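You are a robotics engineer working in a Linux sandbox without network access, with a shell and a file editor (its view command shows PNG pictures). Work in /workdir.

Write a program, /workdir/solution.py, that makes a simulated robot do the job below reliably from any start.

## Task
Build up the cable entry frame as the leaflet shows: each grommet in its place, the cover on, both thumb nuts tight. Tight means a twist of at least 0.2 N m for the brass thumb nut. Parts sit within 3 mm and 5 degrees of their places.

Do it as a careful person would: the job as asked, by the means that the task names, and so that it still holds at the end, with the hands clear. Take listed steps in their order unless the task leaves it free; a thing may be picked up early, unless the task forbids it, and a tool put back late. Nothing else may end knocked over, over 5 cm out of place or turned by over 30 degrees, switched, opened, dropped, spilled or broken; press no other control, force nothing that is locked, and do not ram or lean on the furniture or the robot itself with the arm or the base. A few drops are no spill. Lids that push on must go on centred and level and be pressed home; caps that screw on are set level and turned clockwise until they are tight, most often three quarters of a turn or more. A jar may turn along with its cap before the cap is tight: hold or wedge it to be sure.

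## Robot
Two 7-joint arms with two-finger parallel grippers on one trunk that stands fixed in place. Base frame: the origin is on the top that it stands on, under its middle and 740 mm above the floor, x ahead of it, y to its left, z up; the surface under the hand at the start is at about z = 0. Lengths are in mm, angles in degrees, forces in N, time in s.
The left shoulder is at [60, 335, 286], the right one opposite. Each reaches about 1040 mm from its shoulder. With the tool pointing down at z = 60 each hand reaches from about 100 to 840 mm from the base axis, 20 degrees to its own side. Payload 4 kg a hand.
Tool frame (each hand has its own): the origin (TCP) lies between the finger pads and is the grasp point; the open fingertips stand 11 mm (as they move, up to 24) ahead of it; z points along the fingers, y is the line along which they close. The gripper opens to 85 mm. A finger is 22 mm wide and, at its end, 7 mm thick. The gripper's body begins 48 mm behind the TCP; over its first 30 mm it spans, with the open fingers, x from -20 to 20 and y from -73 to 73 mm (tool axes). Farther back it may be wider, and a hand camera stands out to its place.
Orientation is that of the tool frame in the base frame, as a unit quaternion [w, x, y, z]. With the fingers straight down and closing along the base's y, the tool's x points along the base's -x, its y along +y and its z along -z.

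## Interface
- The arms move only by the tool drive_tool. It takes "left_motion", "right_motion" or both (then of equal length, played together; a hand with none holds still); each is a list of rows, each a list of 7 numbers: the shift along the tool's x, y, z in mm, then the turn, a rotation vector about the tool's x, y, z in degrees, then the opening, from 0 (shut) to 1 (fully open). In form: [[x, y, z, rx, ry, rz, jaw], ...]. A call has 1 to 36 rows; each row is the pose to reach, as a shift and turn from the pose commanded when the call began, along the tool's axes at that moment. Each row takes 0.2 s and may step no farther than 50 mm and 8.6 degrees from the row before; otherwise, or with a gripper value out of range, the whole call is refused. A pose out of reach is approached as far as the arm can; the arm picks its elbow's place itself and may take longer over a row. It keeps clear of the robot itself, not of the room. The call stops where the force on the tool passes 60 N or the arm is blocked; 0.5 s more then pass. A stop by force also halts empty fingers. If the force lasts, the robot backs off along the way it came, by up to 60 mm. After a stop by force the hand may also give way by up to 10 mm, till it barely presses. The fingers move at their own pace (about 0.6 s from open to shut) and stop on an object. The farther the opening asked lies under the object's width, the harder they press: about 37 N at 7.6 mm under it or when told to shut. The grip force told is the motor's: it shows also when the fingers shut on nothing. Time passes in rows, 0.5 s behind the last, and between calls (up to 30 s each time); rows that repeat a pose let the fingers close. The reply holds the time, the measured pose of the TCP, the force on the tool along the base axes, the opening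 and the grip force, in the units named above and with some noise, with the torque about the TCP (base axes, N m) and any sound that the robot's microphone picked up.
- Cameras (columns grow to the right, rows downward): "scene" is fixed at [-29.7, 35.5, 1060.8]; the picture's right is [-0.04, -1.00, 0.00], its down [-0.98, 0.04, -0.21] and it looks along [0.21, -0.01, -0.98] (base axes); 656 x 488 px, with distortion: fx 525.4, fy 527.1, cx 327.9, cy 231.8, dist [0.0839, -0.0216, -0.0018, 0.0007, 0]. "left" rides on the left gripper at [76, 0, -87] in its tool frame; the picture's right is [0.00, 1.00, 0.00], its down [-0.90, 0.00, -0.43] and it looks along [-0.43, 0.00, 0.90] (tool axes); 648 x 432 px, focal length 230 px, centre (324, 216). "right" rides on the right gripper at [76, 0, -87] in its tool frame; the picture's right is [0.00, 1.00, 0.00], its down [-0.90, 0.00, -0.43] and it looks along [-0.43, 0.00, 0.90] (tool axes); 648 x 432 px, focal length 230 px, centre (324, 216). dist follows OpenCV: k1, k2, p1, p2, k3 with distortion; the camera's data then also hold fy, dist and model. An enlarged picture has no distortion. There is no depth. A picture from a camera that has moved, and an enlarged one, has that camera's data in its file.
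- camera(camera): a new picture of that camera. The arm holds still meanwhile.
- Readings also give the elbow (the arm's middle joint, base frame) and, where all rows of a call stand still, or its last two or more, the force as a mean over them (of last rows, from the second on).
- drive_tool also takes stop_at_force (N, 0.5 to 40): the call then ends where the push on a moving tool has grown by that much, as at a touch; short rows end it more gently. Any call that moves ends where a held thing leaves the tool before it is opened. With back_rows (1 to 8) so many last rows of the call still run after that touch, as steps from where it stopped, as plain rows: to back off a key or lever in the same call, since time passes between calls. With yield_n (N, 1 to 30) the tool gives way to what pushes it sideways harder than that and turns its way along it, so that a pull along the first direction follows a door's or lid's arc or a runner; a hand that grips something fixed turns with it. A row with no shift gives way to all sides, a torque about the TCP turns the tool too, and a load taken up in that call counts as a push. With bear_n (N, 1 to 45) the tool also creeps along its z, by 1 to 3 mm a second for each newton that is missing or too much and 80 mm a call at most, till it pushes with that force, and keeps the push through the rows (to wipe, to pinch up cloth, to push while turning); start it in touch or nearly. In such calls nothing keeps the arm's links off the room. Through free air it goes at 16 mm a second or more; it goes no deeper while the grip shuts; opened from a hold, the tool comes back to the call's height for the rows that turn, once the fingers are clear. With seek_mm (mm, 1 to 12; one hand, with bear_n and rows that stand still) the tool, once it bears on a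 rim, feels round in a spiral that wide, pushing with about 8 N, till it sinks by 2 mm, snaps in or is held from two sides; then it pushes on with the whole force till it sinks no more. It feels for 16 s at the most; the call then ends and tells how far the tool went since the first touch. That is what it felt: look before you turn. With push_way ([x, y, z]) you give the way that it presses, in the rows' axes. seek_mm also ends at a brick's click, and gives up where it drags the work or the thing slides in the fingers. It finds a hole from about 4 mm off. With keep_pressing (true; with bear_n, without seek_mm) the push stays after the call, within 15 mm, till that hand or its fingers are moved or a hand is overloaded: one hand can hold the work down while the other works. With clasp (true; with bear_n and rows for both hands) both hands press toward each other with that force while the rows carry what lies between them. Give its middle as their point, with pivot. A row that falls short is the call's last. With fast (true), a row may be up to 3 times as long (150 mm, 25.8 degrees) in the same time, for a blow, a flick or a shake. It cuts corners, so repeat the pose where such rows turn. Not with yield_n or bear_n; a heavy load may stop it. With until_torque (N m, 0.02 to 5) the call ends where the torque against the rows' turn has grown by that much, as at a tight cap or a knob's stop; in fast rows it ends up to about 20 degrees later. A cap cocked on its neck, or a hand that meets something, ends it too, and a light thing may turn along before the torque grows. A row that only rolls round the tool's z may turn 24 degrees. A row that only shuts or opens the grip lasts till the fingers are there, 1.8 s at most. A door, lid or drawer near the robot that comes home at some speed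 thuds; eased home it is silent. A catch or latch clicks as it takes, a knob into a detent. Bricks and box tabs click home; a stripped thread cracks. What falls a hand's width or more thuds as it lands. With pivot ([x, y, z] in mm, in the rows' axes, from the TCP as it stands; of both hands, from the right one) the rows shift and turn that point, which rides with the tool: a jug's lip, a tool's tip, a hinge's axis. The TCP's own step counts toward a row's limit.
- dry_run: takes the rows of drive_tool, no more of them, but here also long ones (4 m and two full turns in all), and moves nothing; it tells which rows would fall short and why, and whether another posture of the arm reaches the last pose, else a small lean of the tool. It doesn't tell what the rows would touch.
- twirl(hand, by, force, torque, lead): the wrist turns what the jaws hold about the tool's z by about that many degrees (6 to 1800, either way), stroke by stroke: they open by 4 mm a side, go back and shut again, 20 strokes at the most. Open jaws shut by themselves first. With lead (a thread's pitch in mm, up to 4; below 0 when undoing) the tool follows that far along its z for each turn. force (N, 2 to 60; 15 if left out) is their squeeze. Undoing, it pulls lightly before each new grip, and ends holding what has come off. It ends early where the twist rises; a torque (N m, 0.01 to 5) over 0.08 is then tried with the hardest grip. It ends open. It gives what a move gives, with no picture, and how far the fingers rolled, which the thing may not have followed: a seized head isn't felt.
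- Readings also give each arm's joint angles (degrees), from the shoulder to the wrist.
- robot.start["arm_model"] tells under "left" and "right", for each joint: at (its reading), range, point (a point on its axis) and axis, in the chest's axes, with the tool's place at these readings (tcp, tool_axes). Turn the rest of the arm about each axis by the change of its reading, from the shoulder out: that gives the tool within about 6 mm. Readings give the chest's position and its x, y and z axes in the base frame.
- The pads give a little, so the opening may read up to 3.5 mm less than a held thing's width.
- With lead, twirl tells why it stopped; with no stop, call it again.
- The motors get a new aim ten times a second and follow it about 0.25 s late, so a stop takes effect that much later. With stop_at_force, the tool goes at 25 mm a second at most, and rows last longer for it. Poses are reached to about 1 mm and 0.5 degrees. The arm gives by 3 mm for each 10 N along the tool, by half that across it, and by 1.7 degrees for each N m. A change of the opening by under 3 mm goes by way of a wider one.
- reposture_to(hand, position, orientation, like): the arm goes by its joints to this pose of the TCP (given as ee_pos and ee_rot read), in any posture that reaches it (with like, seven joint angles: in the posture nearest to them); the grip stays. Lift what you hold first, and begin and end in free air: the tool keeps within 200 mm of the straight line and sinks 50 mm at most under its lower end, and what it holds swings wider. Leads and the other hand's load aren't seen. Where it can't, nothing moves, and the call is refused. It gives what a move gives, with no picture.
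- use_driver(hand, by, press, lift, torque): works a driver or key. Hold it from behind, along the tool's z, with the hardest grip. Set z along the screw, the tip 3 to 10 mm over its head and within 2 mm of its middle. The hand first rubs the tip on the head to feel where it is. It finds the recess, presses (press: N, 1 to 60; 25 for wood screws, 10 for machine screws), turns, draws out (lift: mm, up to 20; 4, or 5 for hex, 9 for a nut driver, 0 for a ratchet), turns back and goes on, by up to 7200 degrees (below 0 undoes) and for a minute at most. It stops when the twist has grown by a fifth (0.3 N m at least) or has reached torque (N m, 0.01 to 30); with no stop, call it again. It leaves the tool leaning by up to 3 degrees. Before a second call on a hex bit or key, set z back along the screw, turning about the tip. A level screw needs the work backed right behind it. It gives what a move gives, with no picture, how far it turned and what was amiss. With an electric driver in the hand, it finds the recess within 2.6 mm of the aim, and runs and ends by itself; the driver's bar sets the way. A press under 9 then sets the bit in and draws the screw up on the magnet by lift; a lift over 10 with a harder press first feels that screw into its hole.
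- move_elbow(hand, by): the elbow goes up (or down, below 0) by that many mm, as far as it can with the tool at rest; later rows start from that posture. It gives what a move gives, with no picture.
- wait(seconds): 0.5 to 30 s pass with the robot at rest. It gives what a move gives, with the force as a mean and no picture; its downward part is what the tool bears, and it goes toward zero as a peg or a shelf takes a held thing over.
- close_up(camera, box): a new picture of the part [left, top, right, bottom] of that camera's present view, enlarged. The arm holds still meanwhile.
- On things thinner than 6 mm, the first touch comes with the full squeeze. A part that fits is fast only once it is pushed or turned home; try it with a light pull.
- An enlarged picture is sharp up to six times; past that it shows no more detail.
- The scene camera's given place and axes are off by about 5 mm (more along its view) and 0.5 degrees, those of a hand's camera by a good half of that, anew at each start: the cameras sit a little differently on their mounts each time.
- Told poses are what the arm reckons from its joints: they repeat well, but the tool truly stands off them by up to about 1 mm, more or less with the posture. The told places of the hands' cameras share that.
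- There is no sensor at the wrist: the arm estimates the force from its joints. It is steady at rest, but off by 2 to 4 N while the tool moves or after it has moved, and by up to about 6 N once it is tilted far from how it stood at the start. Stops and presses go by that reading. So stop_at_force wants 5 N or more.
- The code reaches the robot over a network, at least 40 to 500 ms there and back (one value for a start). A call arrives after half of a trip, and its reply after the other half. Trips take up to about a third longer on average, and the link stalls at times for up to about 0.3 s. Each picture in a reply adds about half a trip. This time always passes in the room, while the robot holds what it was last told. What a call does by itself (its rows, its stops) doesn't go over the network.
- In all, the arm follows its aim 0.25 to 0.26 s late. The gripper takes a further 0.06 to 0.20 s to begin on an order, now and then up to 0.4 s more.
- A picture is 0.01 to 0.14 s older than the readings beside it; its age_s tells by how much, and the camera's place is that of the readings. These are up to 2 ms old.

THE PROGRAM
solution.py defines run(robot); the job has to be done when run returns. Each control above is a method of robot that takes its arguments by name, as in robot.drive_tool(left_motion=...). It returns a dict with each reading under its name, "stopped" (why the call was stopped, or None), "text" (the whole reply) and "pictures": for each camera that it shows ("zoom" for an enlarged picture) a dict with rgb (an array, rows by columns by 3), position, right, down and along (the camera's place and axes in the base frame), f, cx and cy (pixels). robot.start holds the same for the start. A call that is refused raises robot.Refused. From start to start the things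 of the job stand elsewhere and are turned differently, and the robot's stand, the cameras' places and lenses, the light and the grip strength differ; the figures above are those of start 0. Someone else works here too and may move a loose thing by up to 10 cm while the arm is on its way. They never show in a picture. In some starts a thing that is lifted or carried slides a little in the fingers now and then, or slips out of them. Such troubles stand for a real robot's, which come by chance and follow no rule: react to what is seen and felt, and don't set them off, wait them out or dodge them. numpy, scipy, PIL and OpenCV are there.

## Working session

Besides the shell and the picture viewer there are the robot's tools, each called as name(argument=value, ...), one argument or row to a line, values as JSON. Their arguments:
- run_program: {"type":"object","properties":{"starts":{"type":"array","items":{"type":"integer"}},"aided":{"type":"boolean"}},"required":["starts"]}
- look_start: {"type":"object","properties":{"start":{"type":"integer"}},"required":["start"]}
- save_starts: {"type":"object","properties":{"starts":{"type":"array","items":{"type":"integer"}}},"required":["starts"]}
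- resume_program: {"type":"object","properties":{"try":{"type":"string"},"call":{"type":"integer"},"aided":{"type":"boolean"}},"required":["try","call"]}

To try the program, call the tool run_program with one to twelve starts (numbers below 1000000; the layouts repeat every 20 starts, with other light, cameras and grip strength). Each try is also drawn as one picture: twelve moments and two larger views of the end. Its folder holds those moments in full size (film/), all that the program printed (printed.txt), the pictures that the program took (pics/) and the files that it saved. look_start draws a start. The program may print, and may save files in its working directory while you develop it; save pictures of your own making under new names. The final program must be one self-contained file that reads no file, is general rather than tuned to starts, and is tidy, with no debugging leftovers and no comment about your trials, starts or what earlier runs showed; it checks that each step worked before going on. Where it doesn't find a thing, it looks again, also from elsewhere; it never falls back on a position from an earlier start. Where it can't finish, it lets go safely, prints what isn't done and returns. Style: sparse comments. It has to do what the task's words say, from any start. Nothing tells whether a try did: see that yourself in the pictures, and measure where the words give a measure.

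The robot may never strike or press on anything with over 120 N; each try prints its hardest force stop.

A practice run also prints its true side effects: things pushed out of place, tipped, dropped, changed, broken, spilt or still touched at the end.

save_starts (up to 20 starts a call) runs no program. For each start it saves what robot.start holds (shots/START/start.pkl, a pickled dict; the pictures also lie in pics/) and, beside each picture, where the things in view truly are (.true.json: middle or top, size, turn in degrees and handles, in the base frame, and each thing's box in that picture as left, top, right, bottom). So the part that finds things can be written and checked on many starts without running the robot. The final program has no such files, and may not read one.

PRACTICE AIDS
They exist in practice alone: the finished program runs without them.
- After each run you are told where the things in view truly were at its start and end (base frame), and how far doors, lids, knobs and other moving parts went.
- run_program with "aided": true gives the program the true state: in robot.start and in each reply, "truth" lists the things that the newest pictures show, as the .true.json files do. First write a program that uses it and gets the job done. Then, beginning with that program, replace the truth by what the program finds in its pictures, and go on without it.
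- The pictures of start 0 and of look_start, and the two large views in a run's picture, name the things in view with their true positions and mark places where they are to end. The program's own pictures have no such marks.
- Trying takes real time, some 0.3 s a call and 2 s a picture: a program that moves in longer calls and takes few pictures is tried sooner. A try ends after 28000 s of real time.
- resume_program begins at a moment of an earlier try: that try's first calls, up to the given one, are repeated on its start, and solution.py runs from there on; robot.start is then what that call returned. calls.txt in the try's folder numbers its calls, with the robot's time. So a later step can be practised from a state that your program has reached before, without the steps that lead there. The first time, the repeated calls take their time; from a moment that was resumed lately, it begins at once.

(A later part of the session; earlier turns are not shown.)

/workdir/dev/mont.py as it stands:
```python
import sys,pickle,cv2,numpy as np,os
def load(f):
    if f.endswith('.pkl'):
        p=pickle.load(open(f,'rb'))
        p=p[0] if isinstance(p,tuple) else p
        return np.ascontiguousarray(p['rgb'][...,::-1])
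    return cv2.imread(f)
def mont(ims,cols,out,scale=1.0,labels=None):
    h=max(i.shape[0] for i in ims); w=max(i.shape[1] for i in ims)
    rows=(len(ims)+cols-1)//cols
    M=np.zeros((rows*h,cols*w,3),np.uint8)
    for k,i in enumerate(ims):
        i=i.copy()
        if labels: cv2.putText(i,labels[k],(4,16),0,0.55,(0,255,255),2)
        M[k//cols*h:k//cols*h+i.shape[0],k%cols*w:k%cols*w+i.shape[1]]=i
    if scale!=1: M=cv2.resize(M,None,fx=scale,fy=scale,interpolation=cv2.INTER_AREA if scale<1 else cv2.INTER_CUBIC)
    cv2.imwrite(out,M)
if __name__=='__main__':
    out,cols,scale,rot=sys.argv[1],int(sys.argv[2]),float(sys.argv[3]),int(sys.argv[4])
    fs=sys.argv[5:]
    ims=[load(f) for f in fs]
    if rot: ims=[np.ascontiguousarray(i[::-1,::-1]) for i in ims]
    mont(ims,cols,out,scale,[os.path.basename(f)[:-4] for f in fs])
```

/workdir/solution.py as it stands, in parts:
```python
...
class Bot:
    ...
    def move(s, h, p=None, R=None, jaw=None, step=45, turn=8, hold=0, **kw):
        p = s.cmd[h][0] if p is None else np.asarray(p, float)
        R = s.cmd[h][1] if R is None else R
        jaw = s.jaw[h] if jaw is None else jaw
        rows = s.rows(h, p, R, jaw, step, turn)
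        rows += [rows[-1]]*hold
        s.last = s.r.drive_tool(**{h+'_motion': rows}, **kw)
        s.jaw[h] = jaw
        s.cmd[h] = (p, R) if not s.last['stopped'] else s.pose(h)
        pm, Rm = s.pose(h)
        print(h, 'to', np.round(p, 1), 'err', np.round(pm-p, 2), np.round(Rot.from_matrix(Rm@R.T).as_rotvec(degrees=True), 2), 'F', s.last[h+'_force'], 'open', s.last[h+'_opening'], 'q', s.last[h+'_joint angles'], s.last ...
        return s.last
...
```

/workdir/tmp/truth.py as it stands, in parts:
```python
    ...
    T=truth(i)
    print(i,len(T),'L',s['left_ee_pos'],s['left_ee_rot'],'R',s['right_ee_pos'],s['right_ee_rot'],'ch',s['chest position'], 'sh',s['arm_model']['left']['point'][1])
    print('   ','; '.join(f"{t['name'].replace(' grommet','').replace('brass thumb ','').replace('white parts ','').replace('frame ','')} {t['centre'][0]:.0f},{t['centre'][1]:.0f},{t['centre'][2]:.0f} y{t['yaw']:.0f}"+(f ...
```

View /workdir/tmp/a.png

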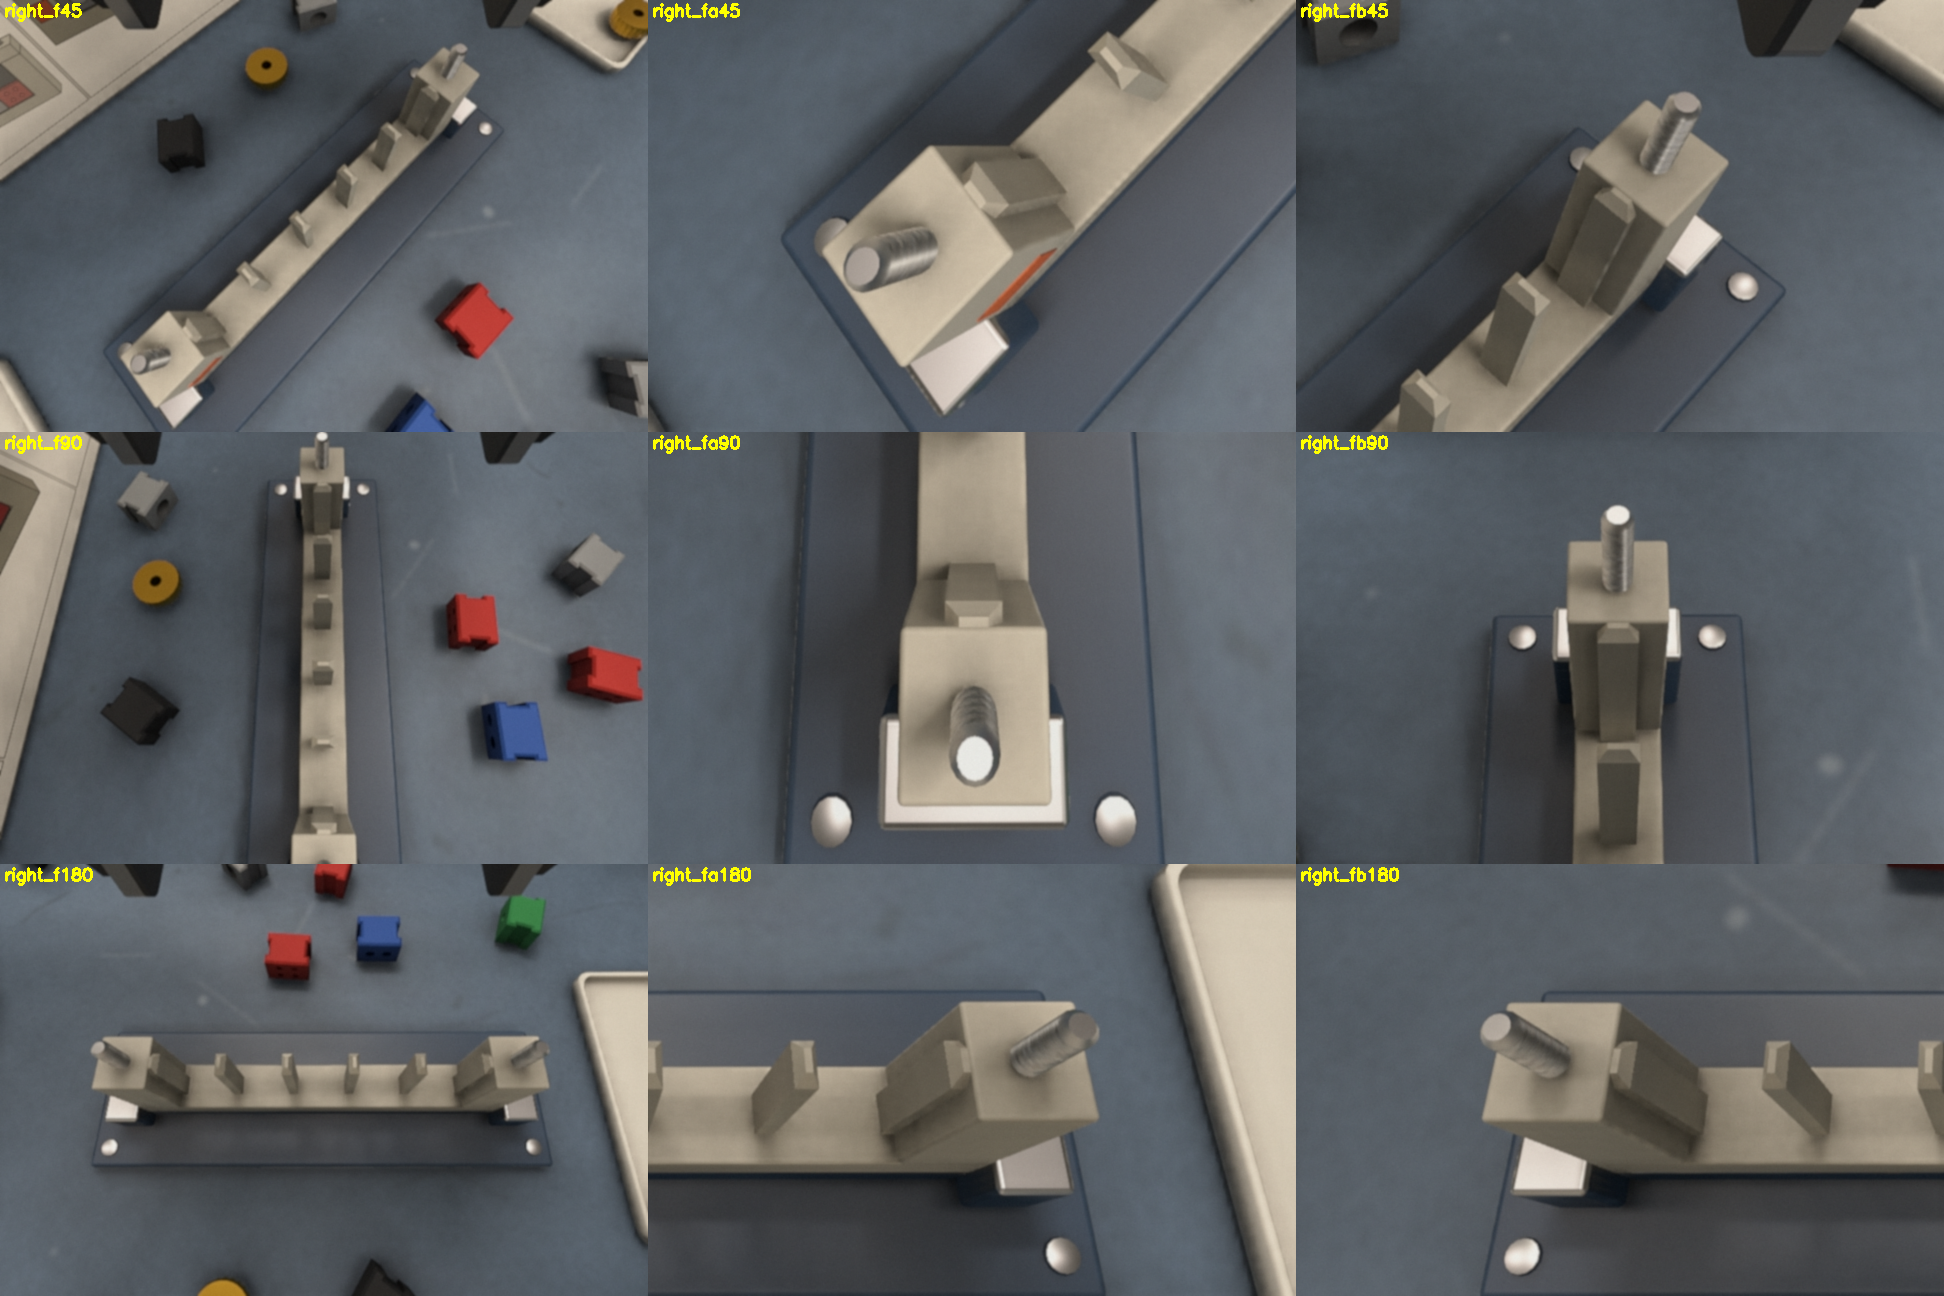

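```bash
cd /workdir; mkdir -p src; cat > src/00_head.py <<'E'
"""Builds up the cable entry frame as its leaflet shows.

Lengths are in mm, angles in degrees; a pose is a 4 x 4 matrix in the base frame.
"""
import itertools
from dataclasses import dataclass, field
from functools import lru_cache

import cv2
import numpy as np
from scipy import ndimage
from scipy.spatial.transform import Rotation

E
cat > src/10_geom.py <<'E'

# ---------------------------------------------------------------- poses and shapes

def pose(shift=(0, 0, 0), turn=(0, 0, 0)):
    T = np.eye(4)
    T[:3, :3] = Rotation.from_rotvec(np.asarray(turn, float), degrees=True).as_matrix()
    T[:3, 3] = shift
    return T


def at(x=0.0, y=0.0, z=0.0, yaw=0.0):
    return pose((x, y, z), (0, 0, yaw))


def inv(T):
    return np.linalg.inv(T)


def apply(T, points):
    return np.asarray(points, float) @ T[:3, :3].T + T[:3, 3]


def turn_of(T):
    return Rotation.from_matrix(T[:3, :3]).as_rotvec(degrees=True)


def yaw_of(T):
    return np.degrees(np.arctan2(T[1, 0], T[0, 0]))


def tilt_of(T):
    return np.degrees(np.arccos(min(1.0, abs(T[2, 2]))))


def norm(v):
    return np.linalg.norm(v, axis=-1)


def unit(v):
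    return v / np.maximum(norm(v), 1e-9)[..., None]


def wrap(angle, period=360.0):
    return (angle + period / 2) % period - period / 2


class Solid:
    """A convex body through level rings of corners, lowest ring first."""

    def __init__(self, rings):
        v = np.asarray(rings, float)
        nxt = np.roll(v, -1, axis=1)
        sides = unit(np.cross(nxt[:-1] - v[:-1] + nxt[1:] - v[1:], v[1:] - v[:-1]))
        cap = np.tile([0.0, 0.0, 1.0], (1, v.shape[1], 1))
        below, above = np.concatenate([-cap, sides]), np.concatenate([sides, cap])
        level = np.stack([v, nxt, below, above], axis=2)
        upright = np.stack([v[:-1], v[1:], sides, np.roll(sides, 1, axis=1)], axis=2)
        self.edges = np.concatenate([level.reshape(-1, 4, 3), upright.reshape(-1, 4, 3)])
        self.corners = v.reshape(-1, 3)
        self.normals = np.concatenate([sides.reshape(-1, 3), [[0, 0, -1], [0, 0, 1]]])
        self.offsets = (self.corners @ self.normals.T).max(axis=0)

    def distance(self, points):
        return (points @ self.normals.T - self.offsets).max(axis=-1)

    def blocks(self, eye, points, skin):
        start = self.normals @ eye - self.offsets + skin
        rate = (points - eye) @ self.normals.T
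        t = -start / np.where(np.abs(rate) < 1e-9, 1e-9, rate)
        enter = np.where(rate <= -1e-9, t, 0).max(axis=1)
        leave = np.where(rate > -1e-9, t, 1).min(axis=1)
        return np.maximum(enter, 0) < np.minimum(leave, 1)


def loft(*levels):
    """Levels are (z, x0, x1, y0, y1)."""
    rings = []
    for z, *span in sorted(levels):
        (x0, x1), (y0, y1) = sorted(span[:2]), sorted(span[2:])
        rings.append([(x0, y0, z), (x1, y0, z), (x1, y1, z), (x0, y1, z)])
    return Solid(rings)


def box(x0, x1, y0, y1, z0, z1):
    return loft((z0, x0, x1, y0, y1), (z1, x0, x1, y0, y1))


def lathe(x, *levels, sides=24):
    """Levels are (z, radius)."""
    a = np.arange(sides) * 2 * np.pi / sides
    return Solid([np.c_[x + r * np.cos(a), r * np.sin(a), np.full(sides, z)] for z, r in levels])


class Shape:
    """Convex solids with points along their edges; marks are drawn lines (ends, face normal)."""

    def __init__(self, solids, marks=(), step=1.5, plain=()):
        self.solids = list(solids) + list(plain)
        self.corners = np.concatenate([s.corners for s in self.solids])
        drawn = np.reshape([(a, b, n, n) for a, b, n in marks], (-1, 4, 3))
        self.edges = np.concatenate([s.edges for s in solids] + [drawn])
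        counts = np.maximum(1, np.round(norm(self.edges[:, 1] - self.edges[:, 0]) / step)).astype(int)
        self.index = np.repeat(np.arange(len(counts)), counts)
        self.share = np.concatenate([(np.arange(n) + 0.5) / n for n in counts])
        a, b, n1, n2 = self.edges[self.index].transpose(1, 0, 2)
        self.points, self.tangents, self.faces = a + (b - a) * self.share[:, None], unit(b - a), (n1, n2)
        self.drawn = self.index >= len(counts) - len(drawn)
        self.crease = ((n1 * n2).sum(axis=1) < 0.88) | self.drawn
        beside = [self.distance(self.points + 0.1 * d) < 0 for d in (n1 - n2, n2 - n1, n1 + n2)]
        self.real = self.drawn | ~(beside[0] | beside[1]) | (beside[2] & (beside[0] != beside[1]))

    def distance(self, points):
        return np.min([s.distance(points) for s in self.solids], axis=0)

    def hides(self, eye, points, skin=0.05):
        return np.any([s.blocks(eye, points, skin) for s in self.solids], axis=0)

    def seen_from(self, eye):
        front = [((eye - self.points) * n).sum(axis=1) > 0 for n in self.faces]
        i = np.flatnonzero(self.real & ((front[0] != front[1]) | (front[0] & self.crease)))
        return i[~self.hides(eye, self.points[i])]


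def circle(centre, radius, axis, sides=16):
    axis = np.asarray(axis, float)
    u = np.roll(np.abs(axis), 1)
    a = np.arange(sides + 1) * 2 * np.pi / sides
    p = np.asarray(centre) + radius * (np.outer(np.cos(a), u) + np.outer(np.sin(a), np.cross(axis, u)))
    return [(p[k], p[k + 1], axis) for k in range(sides)]

E
cat > src/30_fit.py <<'E'

# ---------------------------------------------------------------- fitting shapes to pictures

class View:
    """A picture from a hand's camera, with the tool's pose and opening at that time."""

    def __init__(self, picture, tool, mount, opening):
        self.rgb = picture["rgb"]
        self.f = picture["f"]
        self.centre = np.array([picture["cx"], picture["cy"]]) - 0.5
        self.tool, self.mount, self.opening = tool, mount, opening
        self.tone = cv2.GaussianBlur(np.log(self.rgb.astype(np.float32) + 25), (0, 0), 0.8)

    @property
    def camera(self):
        return self.tool @ self.mount

    def pixels(self, local):
        return self.centre + self.f * local[..., :2] / np.maximum(local[..., 2:], 1.0)

    def project(self, points):
        return self.pixels(apply(inv(self.camera), points))

    def inside(self, uv, margin=2):
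        size = np.array(self.rgb.shape[1::-1])
        return ((uv >= margin) & (uv <= size - 1 - margin)).all(axis=-1)

    def on_level(self, uv, z):
        uv = np.asarray(uv, float)
        ray = np.concatenate([(uv - self.centre) / self.f, np.ones(uv.shape[:-1] + (1,))], axis=-1)
        ray, eye = ray @ self.camera[:3, :3].T, self.camera[:3, 3]
        return eye + ray * ((z - eye[2]) / np.minimum(ray[..., 2], -1e-6))[..., None]

    def free(self, points, screens=(), skin=-1.0):
        """Which of these points are in the picture and hidden by none of the (shape, pose) screens."""
        ok = self.inside(self.project(points))
        for shape, T in screens:
            back = inv(T)
            ok[ok] = ~shape.hides(apply(back, self.camera[:3, 3]), apply(back, points[ok]), skin)
        return ok

    def hand(self):
        return hand_shape(round(self.opening * 2) / 2), self.tool


def sample(image, uv):
    flat = np.asarray(uv, np.float32).reshape(-1, 2)
    rows = np.concatenate([flat, np.zeros((-len(flat) % 512, 2), np.float32)]).reshape(-1, 512, 2)
    got = cv2.remap(image, rows, None, cv2.INTER_LINEAR, borderMode=cv2.BORDER_REPLICATE)
    return got.reshape((-1,) + image.shape[2:])[:len(flat)].reshape(np.shape(uv)[:-1] + image.shape[2:])


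def outline(view, shape, local, screens):
    """The edge points of a shape, posed in the camera's frame, that the picture shows."""
    i = shape.seen_from(inv(local)[:3, 3])
    i = i[view.free(apply(view.camera @ local, shape.points[i]), screens)]
    p = apply(local, shape.points[i])
    uv = view.pixels(p)
    along = view.pixels(p + 0.1 * shape.tangents[i] @ local[:3, :3].T) - uv
    size = norm(along) / 0.1 * p[:, 2] / view.f
    keep = size > 0.2
    along = unit(along[keep])
    return i[keep], uv[keep], along[:, ::-1] * [-1, 1], np.minimum(size[keep], 1), view.f / p[keep, 2]


def nearest_edges(view, uv, normals, reach):
    """Offset (px) and strength of the picture's edge that best continues each model edge."""
    steps = np.arange(-np.ceil(reach) - 2, np.ceil(reach) + 3)
    line = uv[:, None] + steps[:, None] * normals[:, None]
    along = (normals[:, ::-1] * [1, -1])[:, None]
    tone = np.mean([sample(view.tone, line + k * along) for k in (-3, -1.5, 0, 1.5, 3)], axis=0)
    slope = norm(tone[:, 2:] - tone[:, :-2]) / 2
    left, mid, right = slope[:, :-2], slope[:, 1:-1], slope[:, 2:]
    merit = np.sqrt(mid) * (mid >= left) * (mid >= right) * np.exp(-1.5 * (steps[2:-2] / reach) ** 2)
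    best = np.arange(len(uv)), merit.argmax(axis=1)
    bend = np.minimum(left[best] - 2 * mid[best] + right[best], -1e-9)
    offset = steps[2:-2][best[1]] + np.clip((left[best] - right[best]) / (2 * bend), -0.5, 0.5)
    return offset, mid[best] * (merit[best] > 0)


def fit(terms, spread, reaches=(3, 2, 1.2, 0.7, 0.5, 0.4)):
    """Finds the numbers x, each about 0 +- spread, that lay model edges on the pictures' edges.

    terms(x) lists (view, shape, its pose in the camera's frame, screens).
    Returns x and the share of the model's edges that the pictures bear out.
    """
    spread = np.asarray(spread, float)
    x, support = np.zeros(len(spread)), 0.0
    for reach in reaches:
        found = []
        for view, shape, local, screens in terms(x):
            i, uv, normals, size, scale = outline(view, shape, local, screens)
            if len(i) == 0:
                found.append((shape.points[i], uv, normals, size, size, size + 1))
                continue
            offset, strength = nearest_edges(view, uv, normals, max(2.0, reach * np.median(scale)))
            trust = np.clip((strength - 0.012) / 0.03, 0, 1)
            found.append((shape.points[i], uv + offset[:, None] * normals, normals, size, trust, scale))
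        size, trust, scale = (np.concatenate([f[k] for f in found]) for k in (3, 4, 5))
        if len(size) < 8:
            return x, 0.0

        def misfit(y):
            return np.concatenate([((view.pixels(apply(local, f[0])) - f[1]) * f[2]).sum(axis=1)
                                   for (view, _, local, _), f in zip(terms(y), found)]) / scale

        error = misfit(x)
        slopes = np.stack([(misfit(x + 0.01 * e) - error) / 0.01 for e in np.eye(len(x))], axis=1)
        width, step = np.maximum(0.35 * reach, 0.6 / scale), np.zeros(len(x))
        for _ in range(5):
            weight = size * trust / (1 + ((error + slopes @ step) / width) ** 2) ** 2 / (3 * width) ** 2
            step = -np.linalg.solve(slopes.T @ (slopes * weight[:, None]) + np.diag(spread ** -2),
                                    slopes.T @ (weight * error) + x / spread ** 2)
        x = x + step
        close = np.abs(error + slopes @ step) < np.maximum(0.3, 1.0 / scale)
        support = (size * np.minimum(1, 3 * trust) * close).sum() / size.sum()
    return x, support

E
cat > dev/lib.py <<'E'
import glob,pickle,os,json
for _f in sorted(glob.glob('/workdir/src/*.py')):
    exec(compile(open(_f).read(),_f,'exec'))
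np.set_printoptions(precision=2,suppress=True,linewidth=200)
import sys; sys.path.insert(0,'/workdir/dev')
from mont import mont
M0=np.eye(4); M0[:3,:3]=np.c_[[0,1,0],[-0.9028,0,-0.43],[-0.43,0,0.9028]]; M0[:3,:3]=Rotation.from_matrix(M0[:3,:3]).as_matrix(); M0[:3,3]=[76.3,0,-86.8]
def oldview(f,h,mount=None):
    p,s=pickle.load(open(f,'rb'))
    C=Rotation.from_matrix(np.c_[p['right'],p['down'],p['along']]).as_matrix()
    T=np.eye(4); T[:3,:3]=C@M0[:3,:3].T; T[:3,3]=s[h+'_ee_pos']
    v=View(p,T,M0 if mount is None else mount,s[h+'_opening']); v.name=os.path.basename(f)[:-4]
    return v
def draw(view,items,scale=1,rot=True,col=(0,255,0)):
    im=np.ascontiguousarray(view.rgb[...,::-1])
    im=cv2.resize(im,None,fx=scale,fy=scale,interpolation=cv2.INTER_CUBIC)
    for shape,local,screens in items:
        i,uv,n,size,sc=outline(view,shape,local,screens)
        for u in uv: cv2.circle(im,tuple(np.round(((u+.5)*scale-.5)*16).astype(int).tolist()),14,col,-1,cv2.LINE_AA,4)
    return np.ascontiguousarray(im[::-1,::-1]) if rot else im
def fitdims(terms,x0,spread,reaches):
    """like fit but shapes may change with x"""
    x0=np.array(x0,float);x=x0.copy();spread=np.array(spread,float)
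    for reach in reaches:
        found=[]
        for view,shape,local,screens in terms(x):
            i,uv,n,size,scale=outline(view,shape,local,screens)
            if len(i)==0: found.append((shape.index[i],shape.share[i],uv,n,size,size,size+1)); continue
            off,st=nearest_edges(view,uv,n,max(2,reach*np.median(scale)))
            found.append((shape.index[i],shape.share[i],uv+off[:,None]*n,n,size,np.clip((st-.012)/.03,0,1),scale))
        size,trust,scale=(np.concatenate([f[k] for f in found]) for k in(4,5,6))
        def misfit(y):
            o=[]
            for (view,shape,local,_),f in zip(terms(y),found):
                e=shape.edges[f[0]];p=e[:,0]+(e[:,1]-e[:,0])*f[1][:,None]
                o.append(((view.pixels(apply(local,p))-f[2])*f[3]).sum(1))
            return np.concatenate(o)/scale
        err=misfit(x);J=np.stack([(misfit(x+.01*e)-err)/.01 for e in np.eye(len(x))],1)
        width=np.maximum(.35*reach,.6/scale);step=np.zeros(len(x))
        for _ in range(6):
            w=size*trust/(1+((err+J@step)/width)**2)**2/(3*width)**2
            H=J.T@(J*w[:,None])+np.diag(spread**-2)
            step=-np.linalg.solve(H,J.T@(w*err)+(x-x0)/spread**2)
        x=x+step
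        sup=(size*np.minimum(1,3*trust)*(np.abs(err+J@step)<np.maximum(.3,1/scale))).sum()/size.sum()
    return x,sup,np.sqrt(np.diag(np.linalg.inv(H)))
E
cat > tmp/f1.py <<'E'
exec(open('dev/lib.py').read())
names='L2 inner top bar pitch ribt ribd taper rtt rtd studx studr studz dep ribtop halfrib'.split()
d0=[86,66,79.5,33.5,26,2.2,4,3,.7,3,76,3,100,10,79.5,63]
def frame(d):
    L2,inner,top,bar,pitch,ribt,ribd,taper,rtt,rtd,studx,studr,studz,dep,ribtop,hr=d
    S=[box(-L2,L2,-dep,dep,bar-12,bar)]
    for s in(-1,1):
        S.append(box(s*inner,s*L2,-dep,dep,bar,top))
        S.append(loft((bar,s*hr,s*inner,-ribd,ribd),(ribtop-taper,s*hr,s*inner,-ribd,ribd),(ribtop,s*(hr+ribt-rtt),s*inner,-rtd,rtd)))
        S.append(lathe(s*studx,(top,studr),(studz-1,studr),(studz,studr-.8),sides=16))
    for k in(-1.5,-.5,.5,1.5):
        x=k*pitch
        S.append(loft((bar,x-ribt,x+ribt,-ribd,ribd),(ribtop-taper,x-ribt,x+ribt,-ribd,ribd),(ribtop,x-rtt,x+rtt,-rtd,rtd)))
    return Shape(S,plain=[box(s*76,s*101,-16,16,6,33) for s in(-1,1)])
h='right'
V=[oldview(f,h) for f in sorted(glob.glob(f'runs/004_start0/{h}_f[0-9ab]*.pkl'))]
sh=frame(d0)
def terms(x,sh=sh):
    F=at(310+x[6],90+x[7],x[9],-90+x[8]); M=M0@pose(x[:3],x[3:6])
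    return [(v,sh,inv(v.tool@M)@F,()) for v in V]
x,s=fit(terms,[3,3,3,.3,.3,.3,5,5,2,.01],(6,5,4,3,3,2,2,1.2,1,.7))
print(x,s)
y,s,sd=fitdims(lambda y:terms(y,frame(y[10:])),list(x)+d0,[3,3,3,.3,.3,.3,5,5,2,.01]+[1]*len(d0),(1.5,1,.7,.5,.5,.4))
print(y[:10],s); print({n:(round(a,2),round(b,2)) for n,a,b in zip(names,y[10:].tolist(),sd[10:].tolist())})
T=terms(y,frame(y[10:]))
mont([draw(v,[(s,l,())]) for v,s,l,_ in T if v.name.split('_')[1] in('f0','fa0','fb0','f90','fa135','fb270')],3,'tmp/a.png')
E
time python3 tmp/f1.py
```

```text
[-0.37 -0.58  3.17  0.05  0.14  0.13 -0.08  0.17 -0.02  0.  ] 0.6966851915485176
[-0.23 -0.3   3.08  0.12  0.09  0.15 -0.06  0.21 -0.06  0.  ] 0.7522484264493711
{'L2': (85.69, 0.49), 'inner': (66.08, 0.38), 'top': (79.65, 0.5), 'bar': (33.46, 0.56), 'pitch': (26.21, 0.15), 'ribt': (2.09, 0.04), 'ribd': (4.03, 0.03), 'taper': (2.8, 0.25), 'rtt': (0.71, 0.04), 'rtd': (3.45, 0.08), 'studx': (75.89, 0.44), 'studr': (2.94, 0.03), 'studz': (99.75, 0.52), 'dep': (10.06, 0.06), 'ribtop': (79.52, 0.5), 'halfrib': (63.46, 0.36)}
real	0m3.593s
user	0m4.169s
sys	0m0.164s
```

View /workdir/tmp/a.png

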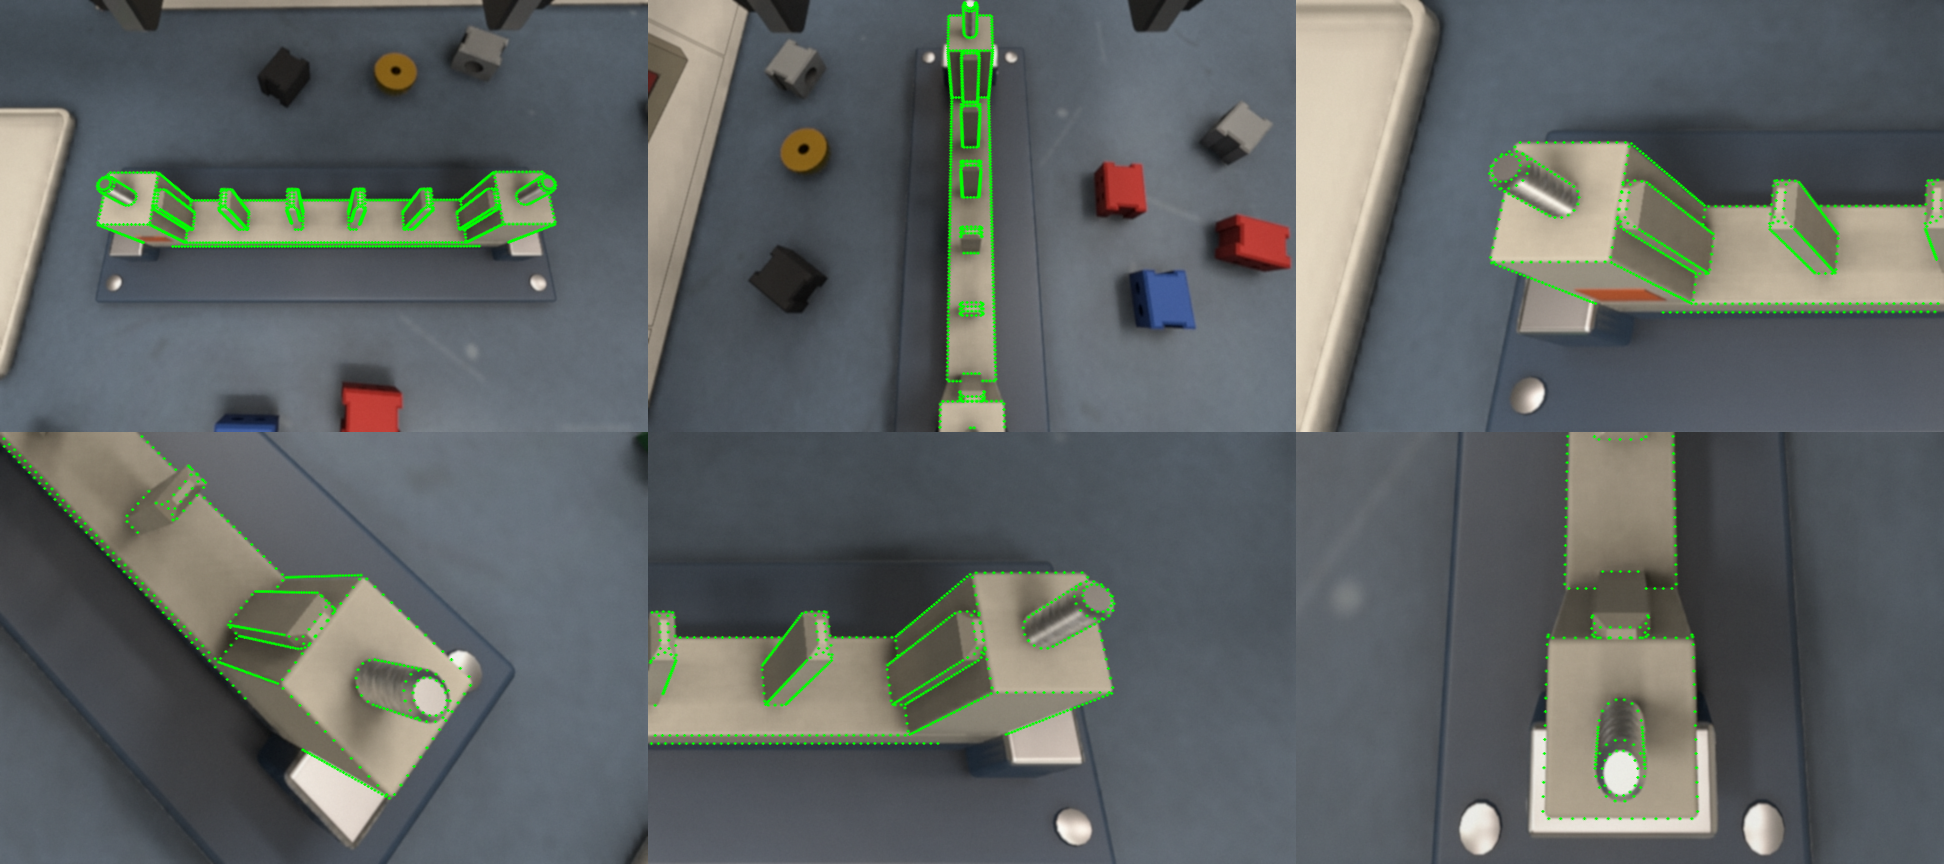

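```bash
cd /workdir; cat > src/40_arm.py <<'E'

# ---------------------------------------------------------------- arms

DOWN = pose(turn=(0, 180, 0))
MOUNT = pose((76.3, 0, -86.8), (0, -25.47, 0)) @ at(yaw=90)


class Trouble(Exception):
    pass


def hand_pose(position, yaw, pitch=0.0):
    """Fingers down; with a pitch above 0 they lean so that the camera rises."""
    return at(*position, yaw) @ pose(turn=(0, pitch, 0)) @ DOWN


def heading(T):
    """A tool pose as a turn about the vertical and the lean that is left."""
    upright = T @ DOWN
    yaw = np.degrees(np.arctan2(upright[1, 0] - upright[0, 1], upright[0, 0] + upright[1, 1]))
    return yaw, turn_of(at(yaw=-yaw) @ upright)


class Arm:
    def __init__(self, robot, name):
        self.robot, self.name = robot, name
        self.side = 1 if name == "left" else -1
        joint = robot.start["arm_model"][name]["point"]
        self.shoulder = np.add(robot.start["chest position"], [*joint[0][:2], joint[1][2]])
        self.mount = MOUNT
        self.read(robot.start)
        self.aim = self.tool
        self.jaw = self.opening

    def read(self, reply):
        w, *xyz = reply[self.name + "_ee_rot"]
        self.tool = pose(reply[self.name + "_ee_pos"], Rotation.from_quat([*xyz, w]).as_rotvec(degrees=True))
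        self.opening = reply[self.name + "_opening"]
        self.force = np.array(reply[self.name + "_force"])
        self.torque = np.array(reply[self.name + "_torque"])
        self.wrist = reply[self.name + "_joint angles"][6]
        self.reply = reply
        self.stopped = reply["stopped"]

    def easy_yaw(self, position):
        """The yaw at which the wrist stands in the middle of its range."""
        x, y = np.subtract(position[:2], self.shoulder[:2])
        return np.degrees(np.arctan2(y, x)) + self.side * 168

    def wind(self, T):
        return wrap(heading(T)[0] - self.easy_yaw(T[:3, 3]))

    def path(self, goals, step=45.0):
        """Poses from the present aim through the goals, turning the way that the wrist allows."""
        poses, here = [], self.aim
        yaw = heading(here)[0]
        middle = self.easy_yaw(here[:3, 3]) - self.side * self.wrist
        yaw = middle + wrap(yaw - middle)
        for goal in goals:
            near = yaw + wrap(heading(goal)[0] - yaw)
            far = self.easy_yaw(goal[:3, 3]) + self.wind(goal)
            end = near if abs(near - yaw) < 15 else far
            a, b = np.r_[here[:3, 3], yaw, heading(here)[1]], np.r_[goal[:3, 3], end, heading(goal)[1]]
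            n = int(max(1, np.ceil(norm((b - a)[:3]) / step), np.ceil(norm((b - a)[3:]) / 7.5)))
            poses += [at(*v[:4]) @ pose(turn=v[4:]) @ DOWN for v in np.linspace(a, b, n + 1)[1:]]
            here, yaw = goal, end
        return poses

    def rows(self, poses, jaw):
        rows, before = [], np.zeros(3)
        for T in poses:
            step = inv(self.aim) @ T
            turn = turn_of(step)
            turn = min((turn + k * 360 * unit(turn) for k in (0, -1)), key=lambda t: norm(t - before))
            rows.append([float(v) for v in (*step[:3, 3], *turn, np.clip(jaw / 85, 0, 1))])
            before = turn
        return rows

    def after(self, reply, goal):
        self.read(reply)
        off = inv(goal) @ self.tool
        there = not self.stopped and norm(off[:3, 3]) < 2.5 and norm(turn_of(off)) < 1.2
        self.aim = goal if there else self.tool
        return there

    def go(self, *goals, jaw=None, step=45.0, hold=0, **options):
        """Moves through the goals; tells whether the last one was reached."""
        self.jaw = self.jaw if jaw is None else jaw
        poses = self.path(goals or [self.aim], step)
        poses += poses[-1:] * hold
        for part in np.array_split(np.array(poses), -(-len(poses) // 22)):
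            reply = self.robot.drive_tool(**{self.name + "_motion": self.rows(part, self.jaw)}, **options)
            if not self.after(reply, part[-1]):
                return False
        return True

    def look(self, points=None, margin=10.0, most=6.0):
        """A picture, enlarged on these points if any are given."""
        if points is None:
            picture = self.robot.camera(camera=self.name)["pictures"][self.name]
        else:
            whole = self.robot.start["pictures"][self.name]
            size = np.array(whole["rgb"].shape[1::-1])
            local = apply(inv(self.tool @ self.mount), points)
            uv = [whole["cx"], whole["cy"]] + whole["f"] * local[:, :2] / np.maximum(local[:, 2:], 20)
            edge = margin * whole["f"] / max(20, local[:, 2].min())
            low, high = np.maximum(uv.min(axis=0) - edge, 0), np.minimum(uv.max(axis=0) + edge, size)
            span = np.ceil(np.clip(((high - low) / size).max(), 1 / most, 1) * 216) / 216 * size
            corner = np.round(np.clip((low + high - span) / 2, 0, size - span))
            window = [int(round(v)) for v in (*corner, *(corner + span))]
            picture = self.robot.close_up(camera=self.name, box=window)["pictures"]["zoom"]
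        axes = Rotation.from_matrix(np.c_[picture["right"], picture["down"], picture["along"]]).as_matrix()
        tool = self.tool.copy()
        tool[:3, :3] = axes @ MOUNT[:3, :3].T
        return View(picture, tool, self.mount, self.opening)

E
cat > src/20_parts.py <<'E'
@lru_cache(None)
def hand_shape(opening):
    return Shape([box(-11, 11, s * opening / 2, s * (opening / 2 + 7), -13, 24) for s in (-1, 1)])
E
cat > dev/dbg.py <<'E'

import pickle as _pk
_n = [0]
def keep(view, name):
    _n[0] += 1
    _pk.dump(dict(rgb=view.rgb, f=view.f, cx=view.centre[0]+.5, cy=view.centre[1]+.5, tool=view.tool, mount=view.mount, opening=view.opening), open(f'{name}.pkl', 'wb'))
    return view
np.set_printoptions(precision=2, suppress=True, linewidth=200)
def st(a, tag=''):
    r = a.reply
    print(tag, a.name, 't', r['time_s'], 'p', a.tool[:3, 3], 'err', a.tool[:3, 3]-a.aim[:3, 3], 'yaw %.1f' % heading(a.tool)[0], heading(a.tool)[1], 'F', a.force, 'T', a.torque, 'open', a.opening, 'grip', r[a.name+'_grasp_force'], 'q', r[a.name+'_joint angles'], a.stopped or '', r.get('sound', ''))
E
cat >> dev/lib.py <<'E'
def ldv(f,mount=None):
    p=pickle.load(open(f,'rb'))
    v=View(p,p['tool'],p['mount'] if mount is None else mount,p['opening']); v.name=os.path.basename(f)[:-4]
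    return v
E
python3 -c "
exec(open('dev/lib.py').read())
print(MOUNT,M0); print(hand_pose((0,0,0),0,30)); print(heading(hand_pose((0,0,0),70,30)))"
cat > dev/exp.py <<'E'
def run(robot):
    A = {h: Arm(robot, h) for h in ('left', 'right')}
    F = np.array([310, 90, 0.])
    for h, o in (('left', 'right'), ('right', 'left')):
        a, b = A[h], A[o]
        b.go(hand_pose((330, b.side*400, 330), b.side*90)); st(b)
        a.go(hand_pose((310, 90, 200), a.side*90), hold=3); st(a)
        for k, j in enumerate((85, 60, 40, 28, 20, 0)):
            a.go(jaw=j, hold=4)
            keep(a.look(apply(a.tool, [(11, s*(j/2+8), z) for s in (-1, 1) for z in (-22 if j > 50 else -15, 24)]), 4), f'{h}_fing{k}')
        a.go(jaw=85)
        k = 0
        for yaw, z, back, side in ((90, 125, 0, 0), (90, 280, 0, 0), (90, 200, -60, 100), (90, 200, -60, -100), (180, 125, 30, 0), (180, 260, 130, 80), (180, 200, 0, -80), (270, 135, 0, 0), (20, 125, 30, 0), (20, 220, -60, 0)):
            yaw *= a.side
            a.go(hand_pose(apply(at(*F, yaw), (back, side, z)), yaw), hold=4); st(a)
            keep(a.look(np.array([F+(x, y, z) for x in (-10, 10) for y in (-86, 86) for z in (20, 100)]), 5), f'{h}_f{k}'); k += 1
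    a = A['left']; b = A['right']
    b.go(hand_pose((330, -400, 330), -90)); st(b)
    def around(p, r, name, views):
        p = np.array(p, float)
        for k, (yaw, z, back, pitch) in enumerate(views):
            T = hand_pose(apply(at(p[0], p[1], 0, yaw), (back, 0, z)), yaw, pitch)
            a.go(at(z=120) @ a.aim, at(z=120) @ T, T, hold=3); st(a)
            keep(a.look(p + r*np.array(list(itertools.product((-1, 1), repeat=3))), 3), f'{name}{k}')
    around((205, 213, 12), 13, 'green', []) 
    around((438, 371, 12), 14, 'blue', [(60, 50, 0, 0), (150, 50, 0, 0), (240, 50, 30, 0), (110, 90, 50, 0), (69, 30, -45, -20), (159, 30, -45, -20)])
    around((403, 47, 8), 14, 'nut', [(90, 70, 0, 0), (-20, 130, 50, 0), (90, 30, -45, -20)]) if False else None
    around((546, 328, 8), 14, 'x', [])
    around((498, 343, 8), 16, 'cov', [(60, 50, 0, 0), (0+30, 80, 50, 0), (253, 60, 0, 0), (73, 30, -45, -20)])
    a.go(hand_pose((520, 380, 150), 73), hold=3)
    keep(a.look(apply(at(570, 321, 0, 163), [(x, y, z) for x in (-85, 85) for y in (-10, 10) for z in (0, 13)])), 'covall')
    a.go(hand_pose((350, 120, 250), 90), jaw=40)
    b.go(hand_pose((350, -200, 300), -90, 0))
    b.go(hand_pose((350, -150, 300), 90-180, 0))
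    a.go(hand_pose((350, 160, 250), 180), jaw=40, hold=3)
    b.go(hand_pose((350, -60, 290), -270, -55), hold=3); st(b); st(a)
    keep(b.look(), 'other0'); _pk.dump(a.tool, open('other0_T.pk', 'wb'))
    a.go(hand_pose((350, 160, 250), 90), jaw=40, hold=3)
    keep(b.look(), 'other1'); _pk.dump(a.tool, open('other1_T.pk', 'wb'))
E
cat src/*.py dev/dbg.py dev/exp.py > solution.py
```

```text
[[  0.    -0.9   -0.43  76.3 ]
 [  1.     0.     0.     0.  ]
 [  0.    -0.43   0.9  -86.8 ]
 [  0.     0.     0.     1.  ]] [[  0.    -0.9   -0.43  76.3 ]
 [  1.     0.     0.     0.  ]
 [  0.    -0.43   0.9  -86.8 ]
 [  0.     0.     0.     1.  ]]
[[-0.87  0.   -0.5   0.  ]
 [ 0.    1.    0.    0.  ]
 [ 0.5   0.   -0.87  0.  ]
 [ 0.    0.    0.    1.  ]]
(np.float64(70.0), array([ 0., 30.,  0.]))
```

```bash
cd /workdir; sed -i 's/30, -45, -20/35, -45, -20/g' dev/exp.py; cat src/*.py dev/dbg.py dev/exp.py > solution.py
```

```text
(no output)
```

run_program(
  starts=[0],
)

```text
start 0: the program ran to its end; ended at 195 s after 108 calls; force stops 0; side effects: none; picture: runs/005_start0/film.png
truly, at the start (base frame, mm): grey grommet middle [416.0, -6.0, 12.0], turned -115.0 degrees; blue grommet middle [438.0, 371.0, 12.0], turned -111.0 degrees; black grommet middle [400.0, 114.0, 12.0], turned -34.0 degrees; grey grommet middle [159.0, 37.0, 12.0], turned 43.0 degrees; red grommet middle [230.0, 71.0, 12.0], turned 86.0 degrees; green grommet middle [205.0, 213.0, 12.0], turned -19.0 degrees; red grommet middle [167.0, 98.0, 12.0], turned 165.0 degrees; grey grommet middle [386.0, 454.0, 12.0], turned 87.0 degrees; blue grommet middle [218.0, 124.0, 12.0], turned 89.0 degrees; black grommet middle [141.0, -108.0, 12.0], turned 157.0 degrees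; frame cover middle [570.0, 321.0, 7.0], turned 163.0 degrees; brass thumb nut middle [403.0, 47.0, 8.0], turned 91.0 degrees; brass thumb nut middle [261.0, -142.0, 12.0], turned -108.0 degrees; leaflet middle [556.0, 36.0, 133.0], turned -89.0 degrees; white parts tray middle [318.0, -189.0, 6.0], turned -90.0 degrees; white parts tray middle [310.0, 325.0, 6.0], turned -90.0 degrees
truly, at the end (base frame, mm): grey grommet middle [416.0, -6.0, 12.0], turned -115.0 degrees; blue grommet middle [438.0, 371.0, 12.0], turned -111.0 degrees; black grommet middle [400.0, 114.0, 12.0], turned -34.0 degrees; grey grommet middle [159.0, 37.0, 12.0], turned 43.0 degrees; red grommet middle [230.0, 71.0, 12.0], turned 86.0 degrees; green grommet middle [205.0, 213.0, 12.0], turned -19.0 degrees; red grommet middle [167.0, 98.0, 12.0], turned 165.0 degrees; grey grommet middle [386.0, 454.0, 12.0], turned 87.0 degrees; blue grommet middle [218.0, 124.0, 12.0], turned 89.0 degrees; black grommet middle [141.0, -108.0, 12.0], turned 157.0 degrees; frame cover middle [570.0, 321.0, 7.0], turned 163.0 degrees; brass thumb nut middle [403.0, 47.0, 8.0], turned 91.0 degrees; brass thumb nut middle [261.0, -142.0, 12.0], turned -108.0 degrees; leaflet middle [558.0, 29.0, 133.0], turned -90.0 degrees; white parts tray middle [310.0, 325.0, 6.0], turned -90.0 degrees; white parts tray middle [318.0, -189.0, 6.0], turned -90.0 degrees
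err [-0.2 -0.8  0.1] yaw -90.1 [-0.    0.16 -0.  ] F [-1.7 -0.2  0.9] T [-0.11 -0.3  -0.07] open 85.0 grip 0.0 q [-54.7, -3.7, -36.4, 105.0, -2.3, 78.0, 108.7]  
 left t 116.7 p [438.  370.5  49.9] err [ 0.  -0.5 -0.1] yaw 59.9 [-0.16 -0.04 -0.  ] F [ 0.8 -0.4  1.1] T [0.06 0.09 0.01] open 85.0 grip 0.1 q [-19.2, 35.2, -17.9, 117.9, 20.7, 29.8, 106.5]  
 left t 121.8 p [438.3 370.6  50. ] err [ 0.3 -0.4  0. ] yaw 149.9 [ 0.08  0.14 -0.  ] F [ 0.2 -0.3  1.5] T [-0.02  0.05 -0.04] open 85.0 grip 0.0 q [-9.1, 33.7, -3.6, 118.2, 4.0, 28.2, 32.7]  
 left t 126.8 p [423.1 344.9  49.7] err [ 0.1  -0.12 -0.3 ] yaw -120.2 [ 0.1  -0.06 -0.  ] F [ 1.  -0.6  1.4] T [ 0.07  0.03 -0.01] open 85.0 grip 0.2 q [4.5, 32.3, 9.7, 121.8, -11.8, 26.7, -45.6]  
 left t 133.7 p [421.  417.9  90.1] err [ 0.1  -0.08  0.1 ] yaw 110.0 [-0.07  0.09  0.  ] F [0.8 0.3 1.3] T [-0.08  0.13  0.03] open 85.0 grip 0.0 q [-19.2, 27.8, -7.1, 118.0, 5.8, 34.4, 78.3]  
 left t 137.7 p [422.  328.5  34.8] err [ 0.13 -0.49 -0.2 ] yaw 68.9 [ -0.23 -20.09  -0.  ] F [ 1.6 -1.1  1.1] T [0.02 0.1  0.2 ] open 85.0 grip 0.1 q [17.2, 36.0, 0.2, 127.2, 54.1, 24.9, 42.8]  
 left t 142.8 p [480.4 354.6  34.5] err [ 0.39 -0.27 -0.5 ] yaw 158.8 [ -0.05 -19.81   0.  ] F [1.5 0.2 2.1] T [0.03 0.08 0.12] open 85.0 grip 0.0 q [3.3, 48.4, 3.3, 91.2, 5.1, 59.2, 17.1]  
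 left t 148.9 p [498.1 342.6  50.3] err [ 0.1 -0.4  0.3] yaw 60.0 [-0.14  0.21 -0.  ] F [-0.1 -0.8  0.9] T [0.07 0.04 0.08] open 85.0 grip 0.0 q [-15.1, 39.9, -19.5, 106.7, 20.6, 36.8, 103.2]  
 left t 152.4 p [541.8 367.8  79.9] err [ 0.5 -0.2 -0.1] yaw 30.0 [0.03 0.11 0.  ] F [ 1.5 -0.8  0.7] T [0.17 0.17 0.07] open 85.0 grip 0.0 q [-21.7, 42.3, -27.2, 96.0, 24.5, 47.7, 133.8]  
 left t 161.7 p [498.8 343.1  60.2] err [0.8 0.1 0.2] yaw -107.1 [ 0.09 -0.07  0.  ] F [ 0.8 -0.5  1.5] T [ 0.05  0.09 -0.03] open 85.0 grip 0.1 q [9.7, 37.4, 17.2, 107.3, -17.2, 37.9, -55.1]  
 left t 169.9 p [485.3 300.1  34.6] err [ 0.46  0.13 -0.4 ] yaw 73.0 [  0.01 -19.92  -0.  ] F [1.7 0.8 2.4] T [-0.24  0.18  0.22] open 85.0 grip 0.1 q [13.5, 40.9, -6.7, 112.3, 44.3, 36.2, 50.1]  
 right t 191.3 p [350.  -60.2 289.7] err [ 0.  -0.2 -0.3] yaw 90.0 [ -0.17 -55.09   0.  ] F [-0.9 -2.1  0.3] T [ 0.02 -0.13 -0.21] open 85.0 grip 0.1 q [-20.7, 12.7, -27.6, 126.3, -63.8, 57.0, -51.8]  
 left t 183.5 p [350.7 160.5 250.2] err [0.7 0.5 0.2] yaw 179.9 [-0.    0.11 -0.  ] F [ 1.3 -0.5  0.7] T [ 0.01  0.23 -0.01] open 40.2 grip 0.0 q [11.3, 8.8, -21.4, 108.8, 3.6, 62.9, -34.1]
```

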